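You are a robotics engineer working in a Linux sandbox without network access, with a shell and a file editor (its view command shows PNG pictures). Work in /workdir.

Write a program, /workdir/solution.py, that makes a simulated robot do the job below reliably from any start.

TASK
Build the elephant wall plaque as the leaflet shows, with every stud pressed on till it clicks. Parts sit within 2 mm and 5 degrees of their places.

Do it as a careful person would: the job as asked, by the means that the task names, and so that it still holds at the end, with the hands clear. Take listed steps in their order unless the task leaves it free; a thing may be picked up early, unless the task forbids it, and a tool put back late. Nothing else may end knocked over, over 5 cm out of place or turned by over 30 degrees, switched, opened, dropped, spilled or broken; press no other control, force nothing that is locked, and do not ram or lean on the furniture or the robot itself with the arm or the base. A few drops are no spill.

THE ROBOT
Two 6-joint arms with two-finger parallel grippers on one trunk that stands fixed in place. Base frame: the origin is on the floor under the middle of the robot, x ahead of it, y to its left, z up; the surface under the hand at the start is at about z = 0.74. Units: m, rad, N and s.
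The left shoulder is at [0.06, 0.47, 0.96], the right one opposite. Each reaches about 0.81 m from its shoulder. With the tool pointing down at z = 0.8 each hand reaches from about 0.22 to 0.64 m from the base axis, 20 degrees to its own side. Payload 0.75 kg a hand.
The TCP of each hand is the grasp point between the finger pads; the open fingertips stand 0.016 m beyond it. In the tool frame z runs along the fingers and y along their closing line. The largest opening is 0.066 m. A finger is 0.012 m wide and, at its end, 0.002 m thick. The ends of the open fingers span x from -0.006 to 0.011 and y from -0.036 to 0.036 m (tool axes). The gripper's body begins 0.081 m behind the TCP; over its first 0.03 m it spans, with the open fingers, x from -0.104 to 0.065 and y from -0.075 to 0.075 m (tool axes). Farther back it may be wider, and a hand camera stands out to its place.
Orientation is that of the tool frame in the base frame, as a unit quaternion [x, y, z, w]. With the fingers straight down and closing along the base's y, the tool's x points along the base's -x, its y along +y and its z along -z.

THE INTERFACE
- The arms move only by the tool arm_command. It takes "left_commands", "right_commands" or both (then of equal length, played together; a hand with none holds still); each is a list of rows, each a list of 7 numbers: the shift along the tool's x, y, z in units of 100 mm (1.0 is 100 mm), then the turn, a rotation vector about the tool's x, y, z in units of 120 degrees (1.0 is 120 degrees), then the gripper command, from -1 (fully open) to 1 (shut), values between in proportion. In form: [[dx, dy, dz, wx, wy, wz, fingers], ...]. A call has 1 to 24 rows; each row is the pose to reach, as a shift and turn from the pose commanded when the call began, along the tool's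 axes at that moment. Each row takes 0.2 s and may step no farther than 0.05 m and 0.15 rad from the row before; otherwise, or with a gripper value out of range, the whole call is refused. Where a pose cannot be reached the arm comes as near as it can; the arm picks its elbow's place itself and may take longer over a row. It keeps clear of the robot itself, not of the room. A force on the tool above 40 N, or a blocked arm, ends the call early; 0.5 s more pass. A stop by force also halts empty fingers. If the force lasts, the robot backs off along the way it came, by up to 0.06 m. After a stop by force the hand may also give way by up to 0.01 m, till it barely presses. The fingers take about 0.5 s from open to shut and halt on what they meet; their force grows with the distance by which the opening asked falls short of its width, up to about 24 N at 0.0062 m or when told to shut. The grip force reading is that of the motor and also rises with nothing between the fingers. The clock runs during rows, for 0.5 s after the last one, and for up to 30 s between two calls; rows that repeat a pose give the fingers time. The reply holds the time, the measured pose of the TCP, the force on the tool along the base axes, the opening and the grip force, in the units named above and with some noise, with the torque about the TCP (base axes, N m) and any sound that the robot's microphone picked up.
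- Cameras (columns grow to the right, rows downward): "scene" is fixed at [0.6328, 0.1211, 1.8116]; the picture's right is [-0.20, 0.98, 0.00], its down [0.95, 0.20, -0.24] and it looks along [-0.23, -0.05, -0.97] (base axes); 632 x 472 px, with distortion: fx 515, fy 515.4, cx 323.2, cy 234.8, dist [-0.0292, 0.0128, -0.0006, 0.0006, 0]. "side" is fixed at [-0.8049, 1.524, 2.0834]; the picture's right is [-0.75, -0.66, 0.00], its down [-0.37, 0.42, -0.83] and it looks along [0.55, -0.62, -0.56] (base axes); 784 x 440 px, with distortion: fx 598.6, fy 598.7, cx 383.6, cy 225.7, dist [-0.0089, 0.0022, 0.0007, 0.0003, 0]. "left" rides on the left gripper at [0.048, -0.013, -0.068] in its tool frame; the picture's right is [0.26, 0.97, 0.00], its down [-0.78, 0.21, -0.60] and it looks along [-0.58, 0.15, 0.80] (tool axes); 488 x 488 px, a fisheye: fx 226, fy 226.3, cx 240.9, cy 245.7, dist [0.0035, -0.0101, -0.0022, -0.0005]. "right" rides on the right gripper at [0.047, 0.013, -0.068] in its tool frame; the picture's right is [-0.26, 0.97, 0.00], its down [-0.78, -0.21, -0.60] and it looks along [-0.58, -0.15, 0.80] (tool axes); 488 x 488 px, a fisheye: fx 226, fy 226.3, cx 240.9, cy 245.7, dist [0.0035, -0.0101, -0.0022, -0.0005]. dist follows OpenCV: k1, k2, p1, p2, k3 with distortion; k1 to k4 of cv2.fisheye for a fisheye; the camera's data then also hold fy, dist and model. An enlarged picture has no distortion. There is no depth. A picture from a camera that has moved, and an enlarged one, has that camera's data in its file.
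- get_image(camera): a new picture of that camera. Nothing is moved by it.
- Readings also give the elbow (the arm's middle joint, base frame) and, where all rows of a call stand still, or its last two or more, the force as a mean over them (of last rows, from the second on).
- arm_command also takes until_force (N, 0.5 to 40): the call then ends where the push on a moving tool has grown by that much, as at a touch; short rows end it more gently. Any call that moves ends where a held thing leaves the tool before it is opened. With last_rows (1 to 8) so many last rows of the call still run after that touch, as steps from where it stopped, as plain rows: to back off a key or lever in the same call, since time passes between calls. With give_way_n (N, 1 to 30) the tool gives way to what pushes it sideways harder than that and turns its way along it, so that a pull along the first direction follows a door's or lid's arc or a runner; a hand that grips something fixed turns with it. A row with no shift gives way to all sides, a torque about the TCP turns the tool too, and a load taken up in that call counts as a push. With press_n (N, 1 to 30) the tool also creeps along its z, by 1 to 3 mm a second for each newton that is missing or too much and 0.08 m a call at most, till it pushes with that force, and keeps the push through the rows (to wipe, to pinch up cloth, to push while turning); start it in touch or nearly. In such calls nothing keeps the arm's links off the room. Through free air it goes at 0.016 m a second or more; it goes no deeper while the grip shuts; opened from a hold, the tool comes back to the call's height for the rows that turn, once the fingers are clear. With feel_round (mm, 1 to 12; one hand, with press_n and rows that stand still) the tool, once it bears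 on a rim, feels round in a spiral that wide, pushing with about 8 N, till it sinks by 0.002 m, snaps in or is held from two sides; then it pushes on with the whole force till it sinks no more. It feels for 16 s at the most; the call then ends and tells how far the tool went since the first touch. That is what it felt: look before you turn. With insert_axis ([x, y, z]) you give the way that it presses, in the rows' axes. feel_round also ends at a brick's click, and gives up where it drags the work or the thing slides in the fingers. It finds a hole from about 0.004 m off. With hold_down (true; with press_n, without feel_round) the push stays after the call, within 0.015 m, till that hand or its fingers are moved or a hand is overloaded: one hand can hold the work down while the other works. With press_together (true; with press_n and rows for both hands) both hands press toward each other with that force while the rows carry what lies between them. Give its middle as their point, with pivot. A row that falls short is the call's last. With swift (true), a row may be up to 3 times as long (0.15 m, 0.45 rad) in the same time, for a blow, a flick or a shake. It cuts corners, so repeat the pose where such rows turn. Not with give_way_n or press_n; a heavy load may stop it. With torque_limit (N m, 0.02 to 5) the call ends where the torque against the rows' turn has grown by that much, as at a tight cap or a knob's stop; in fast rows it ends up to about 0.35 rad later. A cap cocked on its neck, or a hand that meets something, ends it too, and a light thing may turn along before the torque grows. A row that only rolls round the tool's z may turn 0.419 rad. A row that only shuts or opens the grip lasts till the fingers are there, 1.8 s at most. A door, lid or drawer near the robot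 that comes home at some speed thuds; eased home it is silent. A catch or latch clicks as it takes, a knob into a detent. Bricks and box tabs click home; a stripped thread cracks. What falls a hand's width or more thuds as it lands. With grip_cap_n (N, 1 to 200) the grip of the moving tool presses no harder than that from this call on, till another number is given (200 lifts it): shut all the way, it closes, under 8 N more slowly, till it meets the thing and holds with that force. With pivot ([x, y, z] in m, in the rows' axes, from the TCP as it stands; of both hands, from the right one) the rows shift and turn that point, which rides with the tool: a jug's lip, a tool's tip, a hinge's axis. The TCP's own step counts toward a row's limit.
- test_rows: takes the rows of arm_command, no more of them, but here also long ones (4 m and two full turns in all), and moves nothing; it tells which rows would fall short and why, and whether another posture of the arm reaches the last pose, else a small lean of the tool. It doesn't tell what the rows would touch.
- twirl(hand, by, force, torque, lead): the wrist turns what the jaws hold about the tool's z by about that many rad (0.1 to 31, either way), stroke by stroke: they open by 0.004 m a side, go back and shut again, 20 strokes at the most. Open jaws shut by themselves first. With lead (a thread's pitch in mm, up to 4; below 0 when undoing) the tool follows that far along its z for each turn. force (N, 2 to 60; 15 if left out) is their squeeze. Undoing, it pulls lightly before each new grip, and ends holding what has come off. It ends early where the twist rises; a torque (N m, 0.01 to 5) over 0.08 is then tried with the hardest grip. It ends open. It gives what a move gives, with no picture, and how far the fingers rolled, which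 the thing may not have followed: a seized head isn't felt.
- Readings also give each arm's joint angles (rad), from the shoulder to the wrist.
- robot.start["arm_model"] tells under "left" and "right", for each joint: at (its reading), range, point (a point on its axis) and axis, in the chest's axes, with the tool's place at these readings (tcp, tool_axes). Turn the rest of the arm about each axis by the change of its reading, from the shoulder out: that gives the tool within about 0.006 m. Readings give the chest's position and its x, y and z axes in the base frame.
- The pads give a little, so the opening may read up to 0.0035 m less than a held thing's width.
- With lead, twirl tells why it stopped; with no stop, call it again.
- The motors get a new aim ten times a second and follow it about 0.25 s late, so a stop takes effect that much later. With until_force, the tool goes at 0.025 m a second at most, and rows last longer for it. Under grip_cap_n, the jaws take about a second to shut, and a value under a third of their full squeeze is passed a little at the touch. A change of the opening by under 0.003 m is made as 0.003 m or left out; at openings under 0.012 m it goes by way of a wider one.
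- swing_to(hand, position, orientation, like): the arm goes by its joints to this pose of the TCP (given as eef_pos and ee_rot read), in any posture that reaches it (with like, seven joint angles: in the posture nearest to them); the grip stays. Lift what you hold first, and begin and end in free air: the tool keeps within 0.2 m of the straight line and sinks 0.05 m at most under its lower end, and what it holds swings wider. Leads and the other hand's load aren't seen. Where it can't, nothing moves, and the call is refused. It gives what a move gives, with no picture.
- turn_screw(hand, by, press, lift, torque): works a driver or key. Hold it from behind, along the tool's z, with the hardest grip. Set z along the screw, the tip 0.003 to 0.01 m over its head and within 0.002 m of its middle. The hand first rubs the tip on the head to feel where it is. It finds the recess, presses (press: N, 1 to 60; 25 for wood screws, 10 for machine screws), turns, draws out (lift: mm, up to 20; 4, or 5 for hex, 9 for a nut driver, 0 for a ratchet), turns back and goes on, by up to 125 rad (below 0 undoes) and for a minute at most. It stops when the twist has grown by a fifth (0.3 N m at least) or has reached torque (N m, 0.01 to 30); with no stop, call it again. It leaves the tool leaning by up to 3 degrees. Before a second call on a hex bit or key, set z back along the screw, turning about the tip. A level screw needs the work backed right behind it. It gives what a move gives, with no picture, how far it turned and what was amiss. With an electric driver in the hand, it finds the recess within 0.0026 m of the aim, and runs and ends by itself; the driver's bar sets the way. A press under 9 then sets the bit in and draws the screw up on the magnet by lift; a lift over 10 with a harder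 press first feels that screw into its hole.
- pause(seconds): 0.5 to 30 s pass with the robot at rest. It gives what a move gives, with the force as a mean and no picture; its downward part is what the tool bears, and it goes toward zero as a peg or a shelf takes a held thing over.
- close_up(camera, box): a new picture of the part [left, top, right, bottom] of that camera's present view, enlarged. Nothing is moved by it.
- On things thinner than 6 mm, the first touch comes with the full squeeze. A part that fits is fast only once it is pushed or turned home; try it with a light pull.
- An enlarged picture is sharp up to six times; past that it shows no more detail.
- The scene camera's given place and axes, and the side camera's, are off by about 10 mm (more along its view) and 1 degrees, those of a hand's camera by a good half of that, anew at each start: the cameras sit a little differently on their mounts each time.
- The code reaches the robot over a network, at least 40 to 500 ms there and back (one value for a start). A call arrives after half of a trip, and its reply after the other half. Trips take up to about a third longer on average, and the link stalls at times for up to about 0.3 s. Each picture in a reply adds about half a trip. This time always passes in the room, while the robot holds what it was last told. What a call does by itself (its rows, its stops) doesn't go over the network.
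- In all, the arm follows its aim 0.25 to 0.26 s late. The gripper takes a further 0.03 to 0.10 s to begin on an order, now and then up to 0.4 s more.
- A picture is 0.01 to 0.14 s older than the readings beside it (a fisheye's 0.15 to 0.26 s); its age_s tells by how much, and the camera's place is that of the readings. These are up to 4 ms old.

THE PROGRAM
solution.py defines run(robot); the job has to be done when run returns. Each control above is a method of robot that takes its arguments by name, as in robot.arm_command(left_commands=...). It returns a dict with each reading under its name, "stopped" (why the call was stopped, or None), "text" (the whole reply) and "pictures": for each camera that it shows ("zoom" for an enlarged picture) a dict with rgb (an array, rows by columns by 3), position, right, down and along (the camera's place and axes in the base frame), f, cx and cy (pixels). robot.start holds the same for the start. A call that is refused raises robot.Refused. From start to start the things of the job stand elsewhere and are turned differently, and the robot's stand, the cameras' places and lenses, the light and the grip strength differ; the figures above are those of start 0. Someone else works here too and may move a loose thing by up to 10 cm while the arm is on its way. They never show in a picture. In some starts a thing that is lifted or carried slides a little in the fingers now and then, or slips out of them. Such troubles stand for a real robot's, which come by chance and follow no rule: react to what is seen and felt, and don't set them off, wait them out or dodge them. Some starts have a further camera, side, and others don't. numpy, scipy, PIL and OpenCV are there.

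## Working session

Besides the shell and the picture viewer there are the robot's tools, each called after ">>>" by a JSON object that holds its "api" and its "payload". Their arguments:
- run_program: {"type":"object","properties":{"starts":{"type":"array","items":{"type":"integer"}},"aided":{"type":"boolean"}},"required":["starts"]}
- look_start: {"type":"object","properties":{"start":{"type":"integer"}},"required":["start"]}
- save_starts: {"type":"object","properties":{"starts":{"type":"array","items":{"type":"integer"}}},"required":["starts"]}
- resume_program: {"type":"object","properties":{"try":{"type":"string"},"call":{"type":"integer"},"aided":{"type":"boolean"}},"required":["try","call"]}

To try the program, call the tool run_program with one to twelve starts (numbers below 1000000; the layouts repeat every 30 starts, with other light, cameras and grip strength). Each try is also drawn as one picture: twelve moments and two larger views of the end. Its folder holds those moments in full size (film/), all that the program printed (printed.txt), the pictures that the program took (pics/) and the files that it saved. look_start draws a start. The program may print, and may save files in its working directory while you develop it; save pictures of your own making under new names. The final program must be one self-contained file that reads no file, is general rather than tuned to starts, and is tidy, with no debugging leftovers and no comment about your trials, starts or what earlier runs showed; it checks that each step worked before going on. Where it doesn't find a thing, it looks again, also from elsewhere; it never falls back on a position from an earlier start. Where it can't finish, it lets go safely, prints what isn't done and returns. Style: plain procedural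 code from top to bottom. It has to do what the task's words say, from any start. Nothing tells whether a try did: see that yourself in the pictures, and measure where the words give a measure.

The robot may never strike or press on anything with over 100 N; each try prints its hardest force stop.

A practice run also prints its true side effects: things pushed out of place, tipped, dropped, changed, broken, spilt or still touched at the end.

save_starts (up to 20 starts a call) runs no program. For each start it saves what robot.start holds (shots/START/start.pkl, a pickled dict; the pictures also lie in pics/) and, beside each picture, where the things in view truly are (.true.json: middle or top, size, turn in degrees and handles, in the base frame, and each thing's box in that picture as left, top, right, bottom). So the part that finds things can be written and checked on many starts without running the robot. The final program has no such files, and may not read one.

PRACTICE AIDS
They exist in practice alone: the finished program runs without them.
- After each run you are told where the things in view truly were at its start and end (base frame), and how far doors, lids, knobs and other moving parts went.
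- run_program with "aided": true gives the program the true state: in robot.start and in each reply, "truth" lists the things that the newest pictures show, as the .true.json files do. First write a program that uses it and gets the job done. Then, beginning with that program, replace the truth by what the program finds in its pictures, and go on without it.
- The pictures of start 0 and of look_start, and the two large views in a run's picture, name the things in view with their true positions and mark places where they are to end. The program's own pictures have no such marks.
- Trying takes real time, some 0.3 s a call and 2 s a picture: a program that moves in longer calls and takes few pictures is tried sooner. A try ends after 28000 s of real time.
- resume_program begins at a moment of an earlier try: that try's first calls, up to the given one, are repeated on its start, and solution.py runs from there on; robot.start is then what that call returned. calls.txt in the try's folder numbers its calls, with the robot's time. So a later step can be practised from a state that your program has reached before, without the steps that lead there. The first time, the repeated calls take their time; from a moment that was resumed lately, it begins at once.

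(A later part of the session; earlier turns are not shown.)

>>> {"api": "run_program", "payload": {"starts": [132,133,134,135,136,137,138,139,140,141,142,143]}}

```text
start 132: the program ran to its end; ended at 1523 s after 1127 calls; force stops 0; side effects: none; picture: runs/056_start132/film.png
truly, at the start (base frame, m): elephant plaque middle [0.386, 0.053, 0.765], turned -14.0 degrees; elephant body middle [0.275, 0.405, 0.75], turned -86.0 degrees; elephant trunk middle [0.371, 0.474, 0.75], turned -86.0 degrees; red howdah middle [0.494, -0.186, 0.75], turned -91.0 degrees; elephant head middle [0.379, 0.35, 0.75], turned -86.0 degrees; saddle cloth middle [0.637, 0.343, 0.745], turned 125.0 degrees; elephant ear middle [0.645, 0.456, 0.745], turned 175.0 degrees; elephant leg middle [0.299, -0.163, 0.75], turned -91.0 degrees; elephant leg middle [0.298, -0.219, 0.75], turned -91.0 degrees; elephant leg middle [0.296, -0.275, 0.75], turned -91.0 degrees; elephant leg middle [0.295, -0.331, 0.75], turned -91.0 degrees; mirror stud middle [0.432, -0.196, 0.75], turned -146.0 degrees; mirror stud middle [0.464, -0.272, 0.75], turned 175.0 degrees; mirror stud middle [0.42, -0.256, 0.75], turned -91.0 degrees; mirror stud middle [0.419, -0.3, 0.75], turned -91.0 degrees; mirror stud middle [0.418, -0.342, 0.75], turned -91.0 degrees
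truly, at the end (base frame, m): elephant plaque middle [0.386, 0.051, 0.765], turned -14.0 degrees; elephant body middle [0.424, 0.048, 0.758], turned -14.0 degrees; elephant trunk middle [0.297, 0.1, 0.758], turned -13.0 degrees; red howdah middle [0.439, 0.104, 0.758], turned -14.0 degrees; elephant head middle [0.336, 0.08, 0.768], turned -13.0 degrees; saddle cloth middle [0.427, 0.055, 0.768], turned -14.0 degrees; elephant ear middle [0.357, 0.072, 0.778], turned -13.0 degrees; elephant leg middle [0.386, 0.003, 0.758], turned -16.0 degrees; elephant leg middle [0.429, -0.008, 0.758], turned -11.0 degrees; elephant leg middle [0.468, -0.015, 0.758], turned -3.0 degrees; elephant leg middle [0.346, 0.013, 0.758], turned -22.0 degrees; mirror stud middle [0.443, 0.044, 0.779], turned 153.0 degrees; mirror stud middle [0.354, 0.084, 0.789], turned -6.0 degrees; mirror stud middle [0.439, 0.104, 0.769], turned -131.0 degrees; mirror stud middle [0.407, 0.052, 0.779], turned -66.0 degrees; mirror stud middle [0.278, 0.092, 0.769], turned -38.0 degrees
Trying again: the leg isn't where it was.
The plaque is built.

start 133: the program ran to its end; ended at 4506 s after 3422 calls; force stops 0; side effects: none; picture: runs/056_start133/film.png
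truly, at the start (base frame, m): elephant plaque middle [0.461, 0.124, 0.765], turned -78.0 degrees; elephant body middle [0.31, 0.444, 0.75], turned -92.0 degrees; elephant trunk middle [0.412, 0.503, 0.75], turned -92.0 degrees; red howdah middle [0.555, -0.122, 0.75], turned -86.0 degrees; elephant head middle [0.408, 0.379, 0.75], turned -92.0 degrees; saddle cloth middle [0.636, 0.5, 0.745], turned -10.0 degrees; elephant ear middle [0.517, 0.484, 0.75], turned -72.0 degrees; elephant leg middle [0.359, -0.118, 0.75], turned -86.0 degrees; elephant leg middle [0.351, -0.186, 0.75], turned -88.0 degrees; elephant leg middle [0.366, -0.23, 0.75], turned -86.0 degrees; elephant leg middle [0.37, -0.286, 0.75], turned -86.0 degrees; mirror stud middle [0.46, -0.153, 0.75], turned -149.0 degrees; mirror stud middle [0.483, -0.211, 0.75], turned -125.0 degrees; mirror stud middle [0.531, -0.193, 0.75], turned 127.0 degrees; mirror stud middle [0.491, -0.243, 0.75], turned -86.0 degrees; mirror stud middle [0.494, -0.285, 0.75], turned -86.0 degrees
truly, at the end (base frame, m): elephant plaque middle [0.423, 0.126, 0.765], turned -79.0 degrees; elephant body middle [0.436, 0.09, 0.758], turned -79.0 degrees; elephant trunk middle [0.43, 0.227, 0.758], turned -79.0 degrees; red howdah middle [0.493, 0.1, 0.758], turned -79.0 degrees; elephant head middle [0.429, 0.183, 0.768], turned -79.0 degrees; saddle cloth middle [0.443, 0.09, 0.768], turned -79.0 degrees; elephant ear middle [0.43, 0.161, 0.778], turned -79.0 degrees; elephant leg middle [0.387, 0.063, 0.758], turned -77.0 degrees; elephant leg middle [0.371, 0.146, 0.758], turned -88.0 degrees; elephant leg middle [0.379, 0.106, 0.758], turned -81.0 degrees; elephant leg middle [0.397, 0.024, 0.758], turned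 -69.0 degrees; mirror stud middle [0.432, 0.107, 0.779], turned -35.0 degrees; mirror stud middle [0.439, 0.168, 0.789], turned 23.0 degrees; mirror stud middle [0.493, 0.1, 0.769], turned 58.0 degrees; mirror stud middle [0.415, 0.241, 0.769], turned 111.0 degrees; mirror stud middle [0.48, -0.21, 0.753], turned 51.0 degrees
Trying again: the fingers don't get down beside the trunk.
Trying again: the right arm didn't get to its goal (stopped in row 5 (right hand): the held thing left the tool; the commanded pose is now the measured one).
Trying again: the mirror stud sits too badly in the fingers.
Trying again: no mirror stud is to be seen.
Trying again: no mirror stud is to be seen.
Trying again: no mirror stud is to be seen.
Trying again: no mirror stud is to be seen.
Trying again: no mirror stud is to be seen.
Trying again: no mirror stud is to be seen.
Trying again: no mirror stud is to be seen.
Trying again: no mirror stud is to be seen.
Trying again: no mirror stud is to be seen.
Trying again: no mirror stud is to be seen.
Trying again: no mirror stud is to be seen.
Trying again: no mirror stud is to be seen.
Trying again: no mirror stud is to be seen.
Trying again: no mirror stud is to be seen.
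Not fitted: mirror stud, black stud.

start 134: the program ran to its end; ended at 2143 s after 1325 calls; force stops 0; side effects: none; picture: runs/056_start134/film.png
truly, at the start (base frame, m): elephant plaque middle [0.39, 0.177, 0.765], turned 81.0 degrees; elephant body middle [0.245, 0.49, 0.75], turned -90.0 degrees; elephant trunk middle [0.345, 0.552, 0.75], turned -90.0 degrees; red howdah middle [0.458, -0.095, 0.75], turned -86.0 degrees; elephant head middle [0.345, 0.428, 0.75], turned -90.0 degrees; saddle cloth middle [0.588, 0.431, 0.745], turned 29.0 degrees; elephant ear middle [0.447, 0.464, 0.75], turned -124.0 degrees; elephant leg middle [0.262, -0.091, 0.75], turned -86.0 degrees; elephant leg middle [0.266, -0.147, 0.75], turned -86.0 degrees; elephant leg middle [0.27, -0.203, 0.75], turned -86.0 degrees; elephant leg middle [0.274, -0.259, 0.75], turned -86.0 degrees; mirror stud middle [0.434, -0.149, 0.75], turned 148.0 degrees; mirror stud middle [0.353, -0.136, 0.75], turned -91.0 degrees; mirror stud middle [0.391, -0.172, 0.75], turned -86.0 degrees; mirror stud middle [0.394, -0.216, 0.75], turned -86.0 degrees; mirror stud middle [0.397, -0.257, 0.75], turned -86.0 degrees
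truly, at the end (base frame, m): elephant plaque middle [0.39, 0.177, 0.765], turned 81.0 degrees; elephant body middle [0.39, 0.215, 0.758], turned 81.0 degrees; elephant trunk middle [0.35, 0.084, 0.758], turned 81.0 degrees; red howdah middle [0.333, 0.225, 0.758], turned 81.0 degrees; elephant head middle [0.366, 0.125, 0.768], turned 82.0 degrees; saddle cloth middle [0.383, 0.217, 0.768], turned 81.0 degrees; elephant ear middle [0.372, 0.146, 0.778], turned 82.0 degrees; elephant leg middle [0.432, 0.141, 0.758], turned 72.0 degrees; elephant leg middle [0.439, 0.181, 0.758], turned 79.0 degrees; elephant leg middle [0.446, 0.224, 0.758], turned 84.0 degrees; elephant leg middle [0.449, 0.264, 0.758], turned 92.0 degrees; mirror stud middle [0.333, 0.225, 0.769], turned 163.0 degrees; mirror stud middle [0.387, 0.197, 0.779], turned -100.0 degrees; mirror stud middle [0.359, 0.066, 0.769], turned -113.0 degrees; mirror stud middle [0.393, 0.235, 0.779], turned -120.0 degrees; mirror stud middle [0.361, 0.143, 0.789], turned -29.0 degrees
Trying again: the trunk sits too badly in the fingers.
Trying again: a tray's rim is in the way beside the yellow stud.
The plaque is built.

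start 135: the program ran to its end; ended at 1859 s after 1298 calls; force stops 0; side effects: none; picture: runs/056_start135/film.png
truly, at the start (base frame, m): elephant plaque middle [0.409, 0.081, 0.765], turned 93.0 degrees; elephant body middle [0.276, 0.411, 0.75], turned -89.0 degrees; elephant trunk middle [0.374, 0.476, 0.75], turned -89.0 degrees; red howdah middle [0.503, -0.189, 0.75], turned -82.0 degrees; elephant head middle [0.378, 0.352, 0.75], turned -89.0 degrees; saddle cloth middle [0.658, 0.387, 0.745], turned 74.0 degrees; elephant ear middle [0.497, 0.368, 0.75], turned -79.0 degrees; elephant leg middle [0.307, -0.2, 0.75], turned -82.0 degrees; elephant leg middle [0.315, -0.256, 0.75], turned -82.0 degrees; elephant leg middle [0.324, -0.311, 0.75], turned -82.0 degrees; elephant leg middle [0.332, -0.367, 0.75], turned -82.0 degrees; mirror stud middle [0.424, -0.232, 0.75], turned -93.0 degrees; mirror stud middle [0.392, -0.252, 0.75], turned -43.0 degrees; mirror stud middle [0.443, -0.271, 0.75], turned -82.0 degrees; mirror stud middle [0.449, -0.314, 0.75], turned -82.0 degrees; mirror stud middle [0.455, -0.356, 0.75], turned -82.0 degrees
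truly, at the end (base frame, m): elephant plaque middle [0.408, 0.088, 0.765], turned 94.0 degrees; elephant body middle [0.399, 0.126, 0.758], turned 94.0 degrees; elephant trunk middle [0.389, -0.011, 0.758], turned 94.0 degrees; red howdah middle [0.341, 0.122, 0.758], turned 94.0 degrees; elephant head middle [0.396, 0.033, 0.768], turned 94.0 degrees; saddle cloth middle [0.392, 0.126, 0.768], turned 94.0 degrees; elephant ear middle [0.397, 0.054, 0.778], turned 94.0 degrees; elephant leg middle [0.457, 0.062, 0.758], turned 85.0 degrees; elephant leg middle [0.451, 0.147, 0.758], turned 96.0 degrees; elephant leg middle [0.454, 0.103, 0.758], turned 92.0 degrees; elephant leg middle [0.446, 0.186, 0.758], turned 104.0 degrees; mirror stud middle [0.341, 0.122, 0.769], turned -92.0 degrees; mirror stud middle [0.387, 0.049, 0.789], turned -60.0 degrees; mirror stud middle [0.403, -0.026, 0.769], turned 135.0 degrees; mirror stud middle [0.397, 0.146, 0.779], turned 119.0 degrees; mirror stud middle [0.4, 0.108, 0.779], turned 75.0 degrees
Trying again: the left arm didn't get to its goal (stopped in row 5 (left hand): the held thing left the tool; the commanded pose is now the measured one).
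The plaque is built.

start 136: the program ran to its end; ended at 2521 s after 1412 calls; force stops 0; side effects: none; picture: runs/056_start136/film.png
truly, at the start (base frame, m): elephant plaque middle [0.501, 0.037, 0.765], turned -6.0 degrees; elephant body middle [0.359, 0.352, 0.75], turned -92.0 degrees; elephant trunk middle [0.461, 0.411, 0.75], turned -92.0 degrees; red howdah middle [0.595, -0.169, 0.75], turned -43.0 degrees; elephant head middle [0.457, 0.287, 0.75], turned -92.0 degrees; saddle cloth middle [0.569, 0.374, 0.75], turned 71.0 degrees; elephant ear middle [0.704, 0.35, 0.745], turned 30.0 degrees; elephant leg middle [0.379, -0.164, 0.75], turned 58.0 degrees; elephant leg middle [0.41, -0.228, 0.75], turned -89.0 degrees; elephant leg middle [0.411, -0.284, 0.75], turned -89.0 degrees; elephant leg middle [0.412, -0.34, 0.75], turned -89.0 degrees; mirror stud middle [0.592, -0.27, 0.75], turned 112.0 degrees; mirror stud middle [0.525, -0.199, 0.75], turned 161.0 degrees; mirror stud middle [0.44, -0.153, 0.75], turned -105.0 degrees; mirror stud middle [0.535, -0.303, 0.75], turned -89.0 degrees; mirror stud middle [0.536, -0.345, 0.75], turned -89.0 degrees
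truly, at the end (base frame, m): elephant plaque middle [0.465, 0.03, 0.765], turned -6.0 degrees; elephant body middle [0.504, 0.032, 0.758], turned -6.0 degrees; elephant trunk middle [0.37, 0.066, 0.758], turned -5.0 degrees; red howdah middle [0.51, 0.09, 0.758], turned -6.0 degrees; elephant head middle [0.413, 0.052, 0.768], turned -5.0 degrees; saddle cloth middle [0.506, 0.039, 0.768], turned -6.0 degrees; elephant ear middle [0.781, 0.32, 0.745], turned 38.0 degrees; elephant leg middle [0.431, -0.013, 0.758], turned -15.0 degrees; elephant leg middle [0.555, -0.024, 0.758], turned 4.0 degrees; elephant leg middle [0.472, -0.018, 0.758], turned -8.0 degrees; elephant leg middle [0.516, -0.022, 0.758], turned -4.0 degrees; mirror stud middle [0.591, -0.27, 0.75], turned 112.0 degrees; mirror stud middle [0.524, -0.2, 0.75], turned 161.0 degrees; mirror stud middle [0.439, -0.153, 0.75], turned -105.0 degrees; mirror stud middle [0.535, -0.303, 0.75], turned -89.0 degrees; mirror stud middle [0.535, -0.345, 0.75], turned -89.0 degrees
Trying again: the leg sits too badly in the fingers.
Trying again: the leg has slipped.
Trying again: a tray's rim is in the way beside the ear.
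Trying again: the ear isn't where it was.
Trying again: no hand can bring the ear to its place.
Trying again: no hand can bring the ear to its place.
Trying again: no hand can bring the ear to its place.
Trying again: the ear isn't where it was.
Trying again: the ear isn't where it was.
Trying again: the ear isn't where it was.
Trying again: no hand can bring the ear to its place.
Trying again: the ear isn't where it was.
Trying again: the ear isn't where it was.
Trying again: the ear isn't where it was.
Trying again: no hand can bring the ear to its place.
Trying again: no hand can bring the ear to its place.
Not fitted: ear, yellow stud, yellow stud, yellow stud, yellow stud, mirror stud, mirror stud, mirror stud, mirror stud, mirror stud, black stud.

start 137: the program ran to its end; ended at 1860 s after 1231 calls; force stops 0; side effects: none; picture: runs/056_start137/film.png
truly, at the start (base frame, m): elephant plaque middle [0.473, 0.067, 0.765], turned -77.0 degrees; elephant body middle [0.381, 0.451, 0.75], turned -98.0 degrees; elephant trunk middle [0.489, 0.498, 0.75], turned -98.0 degrees; red howdah middle [0.608, -0.182, 0.75], turned -90.0 degrees; elephant head middle [0.472, 0.376, 0.75], turned -98.0 degrees; saddle cloth middle [0.582, 0.435, 0.75], turned -31.0 degrees; elephant ear middle [0.562, 0.355, 0.75], turned -48.0 degrees; elephant leg middle [0.412, -0.165, 0.75], turned -90.0 degrees; elephant leg middle [0.412, -0.221, 0.75], turned -90.0 degrees; elephant leg middle [0.412, -0.277, 0.75], turned -90.0 degrees; elephant leg middle [0.412, -0.333, 0.75], turned -90.0 degrees; mirror stud middle [0.536, -0.166, 0.75], turned -90.0 degrees; mirror stud middle [0.483, -0.197, 0.75], turned -142.0 degrees; mirror stud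 middle [0.5, -0.241, 0.75], turned -180.0 degrees; mirror stud middle [0.536, -0.298, 0.75], turned -90.0 degrees; mirror stud middle [0.536, -0.34, 0.75], turned -90.0 degrees
truly, at the end (base frame, m): elephant plaque middle [0.439, 0.067, 0.765], turned -78.0 degrees; elephant body middle [0.453, 0.031, 0.758], turned -78.0 degrees; elephant trunk middle [0.445, 0.168, 0.758], turned -78.0 degrees; red howdah middle [0.51, 0.042, 0.758], turned -79.0 degrees; elephant head middle [0.444, 0.123, 0.768], turned -78.0 degrees; saddle cloth middle [0.46, 0.031, 0.768], turned -78.0 degrees; elephant ear middle [0.446, 0.102, 0.778], turned -78.0 degrees; elephant leg middle [0.395, 0.045, 0.758], turned -80.0 degrees; elephant leg middle [0.404, 0.003, 0.758], turned -76.0 degrees; elephant leg middle [0.387, 0.086, 0.758], turned -87.0 degrees; elephant leg middle [0.414, -0.036, 0.758], turned -68.0 degrees; mirror stud middle [0.457, 0.011, 0.779], turned -144.0 degrees; mirror stud middle [0.51, 0.042, 0.769], turned -68.0 degrees; mirror stud middle [0.449, 0.048, 0.779], turned 112.0 degrees; mirror stud middle [0.429, 0.181, 0.769], turned -115.0 degrees; mirror stud middle [0.455, 0.109, 0.789], turned 109.0 degrees
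Trying again: the yellow stud sits too badly in the fingers.
Trying again: the mirror stud isn't where it was.
The plaque is built.

start 138: the program ran to its end; ended at 2345 s after 1417 calls; force stops 0; side effects: none; picture: runs/056_start138/film.png
truly, at the start (base frame, m): elephant plaque middle [0.469, 0.057, 0.765], turned 93.0 degrees; elephant body middle [0.383, 0.383, 0.75], turned -90.0 degrees; elephant trunk middle [0.483, 0.444, 0.75], turned -90.0 degrees; red howdah middle [0.589, -0.167, 0.75], turned -85.0 degrees; elephant head middle [0.483, 0.32, 0.75], turned -90.0 degrees; saddle cloth middle [0.73, 0.367, 0.745], turned 116.0 degrees; elephant ear middle [0.604, 0.37, 0.75], turned 142.0 degrees; elephant leg middle [0.4, -0.196, 0.75], turned -84.0 degrees; elephant leg middle [0.407, -0.251, 0.75], turned -84.0 degrees; elephant leg middle [0.413, -0.307, 0.75], turned -84.0 degrees; elephant leg middle [0.419, -0.362, 0.75], turned -84.0 degrees; mirror stud middle [0.538, -0.215, 0.75], turned 61.0 degrees; mirror stud middle [0.575, -0.25, 0.75], turned 45.0 degrees; mirror stud middle [0.533, -0.271, 0.75], turned -84.0 degrees; mirror stud middle [0.538, -0.314, 0.75], turned -84.0 degrees; mirror stud middle [0.543, -0.356, 0.75], turned -84.0 degrees
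truly, at the end (base frame, m): elephant plaque middle [0.437, 0.052, 0.765], turned 96.0 degrees; elephant body middle [0.427, 0.09, 0.758], turned 96.0 degrees; elephant trunk middle [0.42, -0.047, 0.758], turned 96.0 degrees; red howdah middle [0.369, 0.085, 0.758], turned 96.0 degrees; elephant head middle [0.425, -0.003, 0.768], turned 96.0 degrees; saddle cloth middle [0.42, 0.09, 0.768], turned 96.0 degrees; elephant ear middle [0.427, 0.019, 0.778], turned 95.0 degrees; elephant leg middle [0.478, 0.113, 0.758], turned 98.0 degrees; elephant leg middle [0.486, 0.028, 0.758], turned 86.0 degrees; elephant leg middle [0.472, 0.152, 0.758], turned 106.0 degrees; elephant leg middle [0.483, 0.069, 0.758], turned 94.0 degrees; mirror stud middle [0.434, -0.062, 0.769], turned 157.0 degrees; mirror stud middle [0.369, 0.085, 0.769], turned 78.0 degrees; mirror stud middle [0.417, 0.012, 0.789], turned 11.0 degrees; mirror stud middle [0.429, 0.072, 0.779], turned 14.0 degrees; mirror stud middle [0.425, 0.11, 0.779], turned 11.0 degrees
Trying again: the howdah isn't where it was.
Trying again: a tray's rim is in the way beside the howdah.
Trying again: the yellow stud sits too badly in the fingers.
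The plaque is built.

start 139: the program ran to its end; ended at 1770 s after 1207 calls; force stops 0; side effects: none; picture: runs/056_start139/film.png
truly, at the start (base frame, m): elephant plaque middle [0.366, 0.116, 0.765], turned -99.0 degrees; elephant body middle [0.218, 0.461, 0.75], turned -95.0 degrees; elephant trunk middle [0.323, 0.514, 0.75], turned -95.0 degrees; red howdah middle [0.456, -0.152, 0.75], turned -96.0 degrees; elephant head middle [0.312, 0.39, 0.75], turned -95.0 degrees; saddle cloth middle [0.54, 0.42, 0.745], turned 59.0 degrees; elephant ear middle [0.438, 0.403, 0.75], turned -75.0 degrees; elephant leg middle [0.263, -0.115, 0.75], turned -96.0 degrees; elephant leg middle [0.258, -0.171, 0.75], turned -96.0 degrees; elephant leg middle [0.252, -0.227, 0.75], turned -96.0 degrees; elephant leg middle [0.247, -0.282, 0.75], turned -96.0 degrees; mirror stud middle [0.403, -0.108, 0.75], turned -126.0 degrees; mirror stud middle [0.373, -0.192, 0.75], turned 146.0 degrees; mirror stud middle [0.438, -0.208, 0.75], turned -43.0 degrees; mirror stud middle [0.373, -0.26, 0.75], turned -96.0 degrees; mirror stud middle [0.369, -0.302, 0.75], turned -96.0 degrees
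truly, at the end (base frame, m): elephant plaque middle [0.366, 0.114, 0.765], turned -99.0 degrees; elephant body middle [0.366, 0.075, 0.758], turned -99.0 degrees; elephant trunk middle [0.407, 0.206, 0.758], turned -99.0 degrees; red howdah middle [0.423, 0.066, 0.758], turned -99.0 degrees; elephant head middle [0.391, 0.165, 0.768], turned -99.0 degrees; saddle cloth middle [0.372, 0.074, 0.768], turned -99.0 degrees; elephant ear middle [0.384, 0.144, 0.778], turned -98.0 degrees; elephant leg middle [0.324, 0.151, 0.758], turned -108.0 degrees; elephant leg middle [0.31, 0.066, 0.758], turned -97.0 degrees; elephant leg middle [0.317, 0.11, 0.758], turned -101.0 degrees; elephant leg middle [0.306, 0.027, 0.758], turned -89.0 degrees; mirror stud middle [0.363, 0.056, 0.779], turned -121.0 degrees; mirror stud middle [0.423, 0.066, 0.769], turned 113.0 degrees; mirror stud middle [0.397, 0.225, 0.769], turned -34.0 degrees; mirror stud middle [0.369, 0.093, 0.779], turned -103.0 degrees; mirror stud middle [0.395, 0.148, 0.789], turned -119.0 degrees
Trying again: the head isn't where it was.
The plaque is built.

start 140: the program ran to its end; ended at 2114 s after 1341 calls; force stops 0; side effects: none; picture: runs/056_start140/film.png
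truly, at the start (base frame, m): elephant plaque middle [0.491, 0.188, 0.765], turned -85.0 degrees; elephant body middle [0.33, 0.503, 0.75], turned -86.0 degrees; elephant trunk middle [0.425, 0.573, 0.75], turned -86.0 degrees; red howdah middle [0.549, -0.093, 0.75], turned -87.0 degrees; elephant head middle [0.434, 0.449, 0.75], turned -86.0 degrees; saddle cloth middle [0.693, 0.542, 0.745], turned -13.0 degrees; elephant ear middle [0.541, 0.547, 0.75], turned -82.0 degrees; elephant leg middle [0.353, -0.088, 0.75], turned -87.0 degrees; elephant leg middle [0.356, -0.144, 0.75], turned -87.0 degrees; elephant leg middle [0.36, -0.2, 0.75], turned -87.0 degrees; elephant leg middle [0.363, -0.255, 0.75], turned -87.0 degrees; mirror stud middle [0.476, -0.082, 0.75], turned -87.0 degrees; mirror stud middle [0.479, -0.126, 0.75], turned -87.0 degrees; mirror stud middle [0.515, -0.156, 0.75], turned 120.0 degrees; mirror stud middle [0.484, -0.213, 0.75], turned -87.0 degrees; mirror stud middle [0.487, -0.255, 0.75], turned -87.0 degrees
truly, at the end (base frame, m): elephant plaque middle [0.453, 0.189, 0.765], turned -86.0 degrees; elephant body middle [0.462, 0.151, 0.758], turned -86.0 degrees; elephant trunk middle [0.473, 0.288, 0.758], turned -86.0 degrees; red howdah middle [0.52, 0.154, 0.758], turned -85.0 degrees; elephant head middle [0.466, 0.244, 0.768], turned -86.0 degrees; saddle cloth middle [0.469, 0.151, 0.768], turned -87.0 degrees; elephant ear middle [0.465, 0.223, 0.778], turned -86.0 degrees; elephant leg middle [0.405, 0.215, 0.758], turned -95.0 degrees; elephant leg middle [0.415, 0.091, 0.758], turned -76.0 degrees; elephant leg middle [0.407, 0.174, 0.758], turned -88.0 degrees; elephant leg middle [0.41, 0.13, 0.758], turned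 -84.0 degrees; mirror stud middle [0.463, 0.131, 0.779], turned -47.0 degrees; mirror stud middle [0.475, 0.228, 0.789], turned 68.0 degrees; mirror stud middle [0.52, 0.154, 0.769], turned -41.0 degrees; mirror stud middle [0.46, 0.169, 0.779], turned 164.0 degrees; mirror stud middle [0.46, 0.303, 0.769], turned 132.0 degrees
The plaque is built.

start 141: the program ran to its end; ended at 1433 s after 1173 calls; force stops 0; side effects: none; picture: runs/056_start141/film.png
truly, at the start (base frame, m): elephant plaque middle [0.45, -0.003, 0.765], turned -92.0 degrees; elephant body middle [0.284, 0.322, 0.75], turned -85.0 degrees; elephant trunk middle [0.378, 0.393, 0.75], turned -85.0 degrees; red howdah middle [0.49, -0.248, 0.75], turned -89.0 degrees; elephant head middle [0.389, 0.269, 0.75], turned -85.0 degrees; saddle cloth middle [0.574, 0.389, 0.745], turned -160.0 degrees; elephant ear middle [0.606, 0.308, 0.745], turned 111.0 degrees; elephant leg middle [0.294, -0.236, 0.75], turned -89.0 degrees; elephant leg middle [0.296, -0.292, 0.75], turned -89.0 degrees; elephant leg middle [0.297, -0.347, 0.75], turned -89.0 degrees; elephant leg middle [0.298, -0.403, 0.75], turned -89.0 degrees; mirror stud middle [0.426, -0.205, 0.75], turned -112.0 degrees; mirror stud middle [0.384, -0.234, 0.75], turned -44.0 degrees; mirror stud middle [0.42, -0.322, 0.75], turned -89.0 degrees; mirror stud middle [0.421, -0.366, 0.75], turned -89.0 degrees; mirror stud middle [0.422, -0.408, 0.75], turned -89.0 degrees
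truly, at the end (base frame, m): elephant plaque middle [0.45, -0.003, 0.765], turned -92.0 degrees; elephant body middle [0.455, -0.041, 0.758], turned -92.0 degrees; elephant trunk middle [0.48, 0.094, 0.758], turned -91.0 degrees; red howdah middle [0.513, -0.043, 0.758], turned -92.0 degrees; elephant head middle [0.469, 0.051, 0.768], turned -92.0 degrees; saddle cloth middle [0.462, -0.042, 0.768], turned -91.0 degrees; elephant ear middle [0.465, 0.03, 0.778], turned -92.0 degrees; elephant leg middle [0.402, -0.096, 0.758], turned -81.0 degrees; elephant leg middle [0.401, -0.057, 0.758], turned -89.0 degrees; elephant leg middle [0.404, 0.028, 0.758], turned -100.0 degrees; elephant leg middle [0.403, -0.013, 0.758], turned -94.0 degrees; mirror stud middle [0.456, -0.023, 0.779], turned -176.0 degrees; mirror stud middle [0.475, 0.035, 0.789], turned -113.0 degrees; mirror stud middle [0.455, -0.061, 0.779], turned -173.0 degrees; mirror stud middle [0.513, -0.044, 0.769], turned -170.0 degrees; mirror stud middle [0.468, 0.111, 0.769], turned -133.0 degrees
Trying again: the right arm didn't get to its goal (stopped in row 5 (right hand): the held thing left the tool; the commanded pose is now the measured one).
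Trying again: the fingers don't get down beside the trunk.
The plaque is built.

start 142: the program ran to its end; ended at 1872 s after 1414 calls; force stops 0; side effects: none; picture: runs/056_start142/film.png
truly, at the start (base frame, m): elephant plaque middle [0.411, 0.071, 0.765], turned 9.0 degrees; elephant body middle [0.274, 0.394, 0.75], turned -96.0 degrees; elephant trunk middle [0.379, 0.446, 0.75], turned -96.0 degrees; red howdah middle [0.501, -0.184, 0.75], turned -91.0 degrees; elephant head middle [0.367, 0.322, 0.75], turned -96.0 degrees; saddle cloth middle [0.483, 0.432, 0.75], turned -96.0 degrees; elephant ear middle [0.651, 0.295, 0.745], turned 13.0 degrees; elephant leg middle [0.306, -0.164, 0.75], turned -91.0 degrees; elephant leg middle [0.306, -0.22, 0.75], turned -91.0 degrees; elephant leg middle [0.305, -0.276, 0.75], turned -91.0 degrees; elephant leg middle [0.304, -0.332, 0.75], turned -91.0 degrees; mirror stud middle [0.419, -0.157, 0.75], turned 137.0 degrees; mirror stud middle [0.429, -0.211, 0.75], turned -91.0 degrees; mirror stud middle [0.429, -0.255, 0.75], turned -91.0 degrees; mirror stud middle [0.428, -0.299, 0.75], turned -91.0 degrees; mirror stud middle [0.427, -0.341, 0.75], turned -91.0 degrees
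truly, at the end (base frame, m): elephant plaque middle [0.408, 0.08, 0.765], turned 14.0 degrees; elephant body middle [0.443, 0.095, 0.758], turned 14.0 degrees; elephant trunk middle [0.307, 0.081, 0.758], turned 15.0 degrees; red howdah middle [0.43, 0.151, 0.758], turned 14.0 degrees; elephant head middle [0.351, 0.082, 0.768], turned 14.0 degrees; saddle cloth middle [0.442, 0.102, 0.768], turned 14.0 degrees; elephant ear middle [0.373, 0.085, 0.778], turned 14.0 degrees; elephant leg middle [0.473, 0.047, 0.758], turned 16.0 degrees; elephant leg middle [0.391, 0.027, 0.758], turned 6.0 degrees; elephant leg middle [0.511, 0.059, 0.758], turned 24.0 degrees; elephant leg middle [0.431, 0.037, 0.758], turned 12.0 degrees; mirror stud middle [0.462, 0.1, 0.779], turned -36.0 degrees; mirror stud middle [0.426, 0.091, 0.779], turned -6.0 degrees; mirror stud middle [0.43, 0.152, 0.769], turned 71.0 degrees; mirror stud middle [0.365, 0.094, 0.789], turned -157.0 degrees; mirror stud middle [0.294, 0.065, 0.769], turned -37.0 degrees
Trying again: the leg sits too badly in the fingers.
The plaque is built.

start 143: the program ran to its end; ended at 1889 s after 1351 calls; force stops 0; side effects: none; picture: runs/056_start143/film.png
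truly, at the start (base frame, m): elephant plaque middle [0.416, 0.177, 0.765], turned 2.0 degrees; elephant body middle [0.345, 0.44, 0.75], turned -90.0 degrees; elephant trunk middle [0.445, 0.502, 0.75], turned -90.0 degrees; red howdah middle [0.524, -0.122, 0.75], turned 150.0 degrees; elephant head middle [0.445, 0.378, 0.75], turned -90.0 degrees; saddle cloth middle [0.675, 0.437, 0.745], turned -87.0 degrees; elephant ear middle [0.513, 0.351, 0.75], turned -179.0 degrees; elephant leg middle [0.342, -0.13, 0.75], turned -85.0 degrees; elephant leg middle [0.347, -0.186, 0.75], turned -85.0 degrees; elephant leg middle [0.352, -0.241, 0.75], turned -85.0 degrees; elephant leg middle [0.357, -0.297, 0.75], turned -85.0 degrees; mirror stud middle [0.465, -0.12, 0.75], turned -85.0 degrees; mirror stud middle [0.411, -0.169, 0.75], turned -56.0 degrees; mirror stud middle [0.523, -0.213, 0.75], turned 60.0 degrees; mirror stud middle [0.477, -0.252, 0.75], turned -85.0 degrees; mirror stud middle [0.481, -0.294, 0.75], turned -85.0 degrees
truly, at the end (base frame, m): elephant plaque middle [0.416, 0.177, 0.765], turned 2.0 degrees; elephant body middle [0.453, 0.184, 0.758], turned 2.0 degrees; elephant trunk middle [0.317, 0.2, 0.758], turned 2.0 degrees; red howdah middle [0.452, 0.243, 0.758], turned 2.0 degrees; elephant head middle [0.361, 0.191, 0.768], turned 2.0 degrees; saddle cloth middle [0.454, 0.192, 0.768], turned 2.0 degrees; elephant ear middle [0.383, 0.189, 0.778], turned 2.0 degrees; elephant leg middle [0.388, 0.129, 0.758], turned -6.0 degrees; elephant leg middle [0.473, 0.132, 0.758], turned 4.0 degrees; elephant leg middle [0.429, 0.13, 0.758], turned 0.0 degrees; elephant leg middle [0.513, 0.136, 0.758], turned 12.0 degrees; mirror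 stud middle [0.436, 0.184, 0.779], turned -168.0 degrees; mirror stud middle [0.377, 0.199, 0.789], turned 19.0 degrees; mirror stud middle [0.474, 0.185, 0.779], turned 155.0 degrees; mirror stud middle [0.452, 0.243, 0.769], turned -65.0 degrees; mirror stud middle [0.301, 0.186, 0.769], turned -39.0 degrees
Trying again: a tray's rim is in the way beside the yellow stud.
The plaque is built.
```

```bash
cd /workdir; for s in 132 133 134 135 136 137 138 139 140 141 142 143; do echo -n "$s: $(grep -c 'HEARD.*snap' runs/056_start$s/dbg.txt)  "; done; echo; grep -n 'TROUBLE' runs/056_start133/dbg.txt | head -5 | cut -c1-120;  awk -F'[][]' '$2>=1120 && $2<=1400' runs/056_start133/dbg.txt | grep -v TIME | grep -B14 -A42 'left the tool' | cut -c1-190 | tail -60
```

```text
132: 10  133: 8  134: 10  135: 10  136: 0  137: 10  138: 10  139: 10  140: 10  141: 10  142: 10  143: 10  
161:[447] TROUBLE the fingers don't get down beside the trunk
401:[1002] TROUBLE the right arm didn't get to its goal (stopped in row 5 (right hand): the held thing left the tool; th
423:[1069] TROUBLE the mirror stud sits too badly in the fingers
514:[1361] TROUBLE no mirror stud is to be seen
542:[1524] TROUBLE no mirror stud is to be seen
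```

```bash
cd /workdir; grep 'PLAN ear\|TROUBLE\|look round\|measure ear' runs/056_start136/dbg.txt | cut -c1-170 | head -24; for s in 135 141; do grep -B7 'TROUBLE.*left the tool' runs/056_start$s/dbg.txt | grep 'picked' | cut -c1-150; done
```

```text
[346] TROUBLE the leg sits too badly in the fingers
[426] TROUBLE the leg has slipped
[663] PLAN ear left 2.4 -25.0 final at [-2. 10.] -73
[667] measure ear outline 71 1.00 [ 3.5 -1.1 -2.9  0.  -0.  -2.7] lines 295 0.95 [ 3.3 -1.2 -4.2 -0.  -0.1 -2.7]
[667] TROUBLE a tray's rim is in the way beside the ear
[670] PLAN ear left 3.2 -25.0 final at [-6.  1.] -8
[676] measure ear outline 0 0.00 [ 0.  0.  0.  0. -0.  0.] lines 0 0.00 [ 0. -0.  0. -0. -0. -0.]
[676] TROUBLE the ear isn't where it was
[685] look round [694.91 357.28 746.53] ear0.82 yel0.85 yel0.81 yel0.74 mir0.68 mir0.67 yel0.62 mir0.61 mir0.53 bla0.50 mir0.45
[685] PLAN ear left inf -25.0 final at [ 1. -4.] 94
[685] TROUBLE no hand can bring the ear to its place
[692] look round [770.97 325.57 746.53] yel0.85 yel0.81 yel0.74 mir0.68 mir0.67 ear0.43 yel0.62 mir0.61 mir0.53 bla0.50 mir0.45
[692] PLAN ear left inf -25.0 final at [ 1. -4.] 94
[692] TROUBLE no hand can bring the ear to its place
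[700] look round [769.97 325.78 746.53] yel0.85 yel0.81 yel0.74 mir0.68 mir0.67 yel0.62 mir0.61 mir0.53 bla0.50 mir0.45 ear0.22
[756] PLAN ear left inf -25.0 final at [ 1. -4.] 94
[756] TROUBLE no hand can bring the ear to its place
[765] look round [760.52 335.14 746.53] yel0.85 yel0.81 yel0.74 mir0.68 mir0.67 yel0.62 mir0.61 mir0.53 bla0.50 mir0.45 ear0.22
[787] PLAN ear left 3.1 -25.0 final at [-2. 10.] -73
[791] measure ear outline 15 0.24 [ 1.5  8.   0.4  0.  -0.   2.6] lines 9 0.03 [2.1 8.3 2.  0.  0.  8.7]
[791] TROUBLE the ear isn't where it was
[801] look round [501.42 110.72 746.53] yel0.85 yel0.81 yel0.74 mir0.68 mir0.67 yel0.62 mir0.61 mir0.53 bla0.50 mir0.45 ear0.22
[864] PLAN ear left 3.9 9.0 final at [0. 2.] 117
[868] measure ear outline 7 0.10 [ 0.6 -0.2  0.4 -0.  -0.   1.8] lines 12 0.04 [-0.  -2.1 -1.   0.   0.  -3.2]
[505] picked cloth left -0.2 width 43.0/43.9
[168] picked leg left 0.2 width 21.2/21.7
```

```bash
cd /workdir && ls && wc -l src/*.py && ls runs && cat dev/final.sh dev/mk.sh dev/mkr.sh dev/ed.py && df -h /workdir | tail -1
```

```text
__pycache__
dev
pics
runs
shots
solution.py
src
start0
    12 src/s0_head.py
   245 src/s1_models.py
   222 src/s2_vision.py
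   124 src/s3_kin.py
   233 src/s4_move.py
   465 src/s5_look.py
   167 src/s6_plan.py
   520 src/s7_work.py
    57 src/s9_run.py
  2045 total
046_start129
050_start129
051_start1
051_start12
051_start15
051_start3
053_start3
053_start7
056_start132
056_start133
056_start134
056_start135
056_start136
056_start137
056_start138
056_start139
056_start140
056_start141
056_start142
056_start143
#!/bin/sh
cd /workdir; cat src/s[0-9]*.py | grep -v '#D$' > solution.py; python -m py_compile solution.py; wc -l solution.py
#!/bin/sh
# mk.sh exp.py : experiment on top of src (without s9)
cd /workdir; cat src/s[0-9]*.py dev/dbg.py dev/$1 > solution.py; python -m py_compile solution.py
#!/bin/sh
# mkr.sh exp.py run call : experiment resumed from a snapshot
cd /workdir; cat src/s[0-9]*.py dev/dbg.py > solution.py
python - <<F >> solution.py
import pickle,base64
print("SNAP = %r" % base64.b64encode(pickle.load(open("runs/$2/log.pkl","rb"))["snaps"][$3]).decode())
F
cat dev/$1 >> solution.py; python -m py_compile solution.py
def sub(f,a,b):
    f='/workdir/src/'+f; s=open(f).read(); assert s.count(a)==1,(f,a[:60],s.count(a)); open(f,'w').write(s.replace(a,b))
def fun(f,name,new):
    import re
    f='/workdir/src/'+f; s=open(f).read(); m=re.search(r'^def %s\(.*?(?=^\S|\Z)'%name,s.replace('def %s('%name,'def %s('%name),re.S|re.M)
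    i=s.index('def %s('%name); m=re.search(r'\n+(?=\S)|\n*\Z',s[i+4:]); j=i+4+m.start()
    open(f,'w').write(s[:i]+new.strip('\n')+s[j:] if new.strip() else s[:i]+s[j:].lstrip('\n'))
/dev/vda        252G  4.5G   77G   6% /
```

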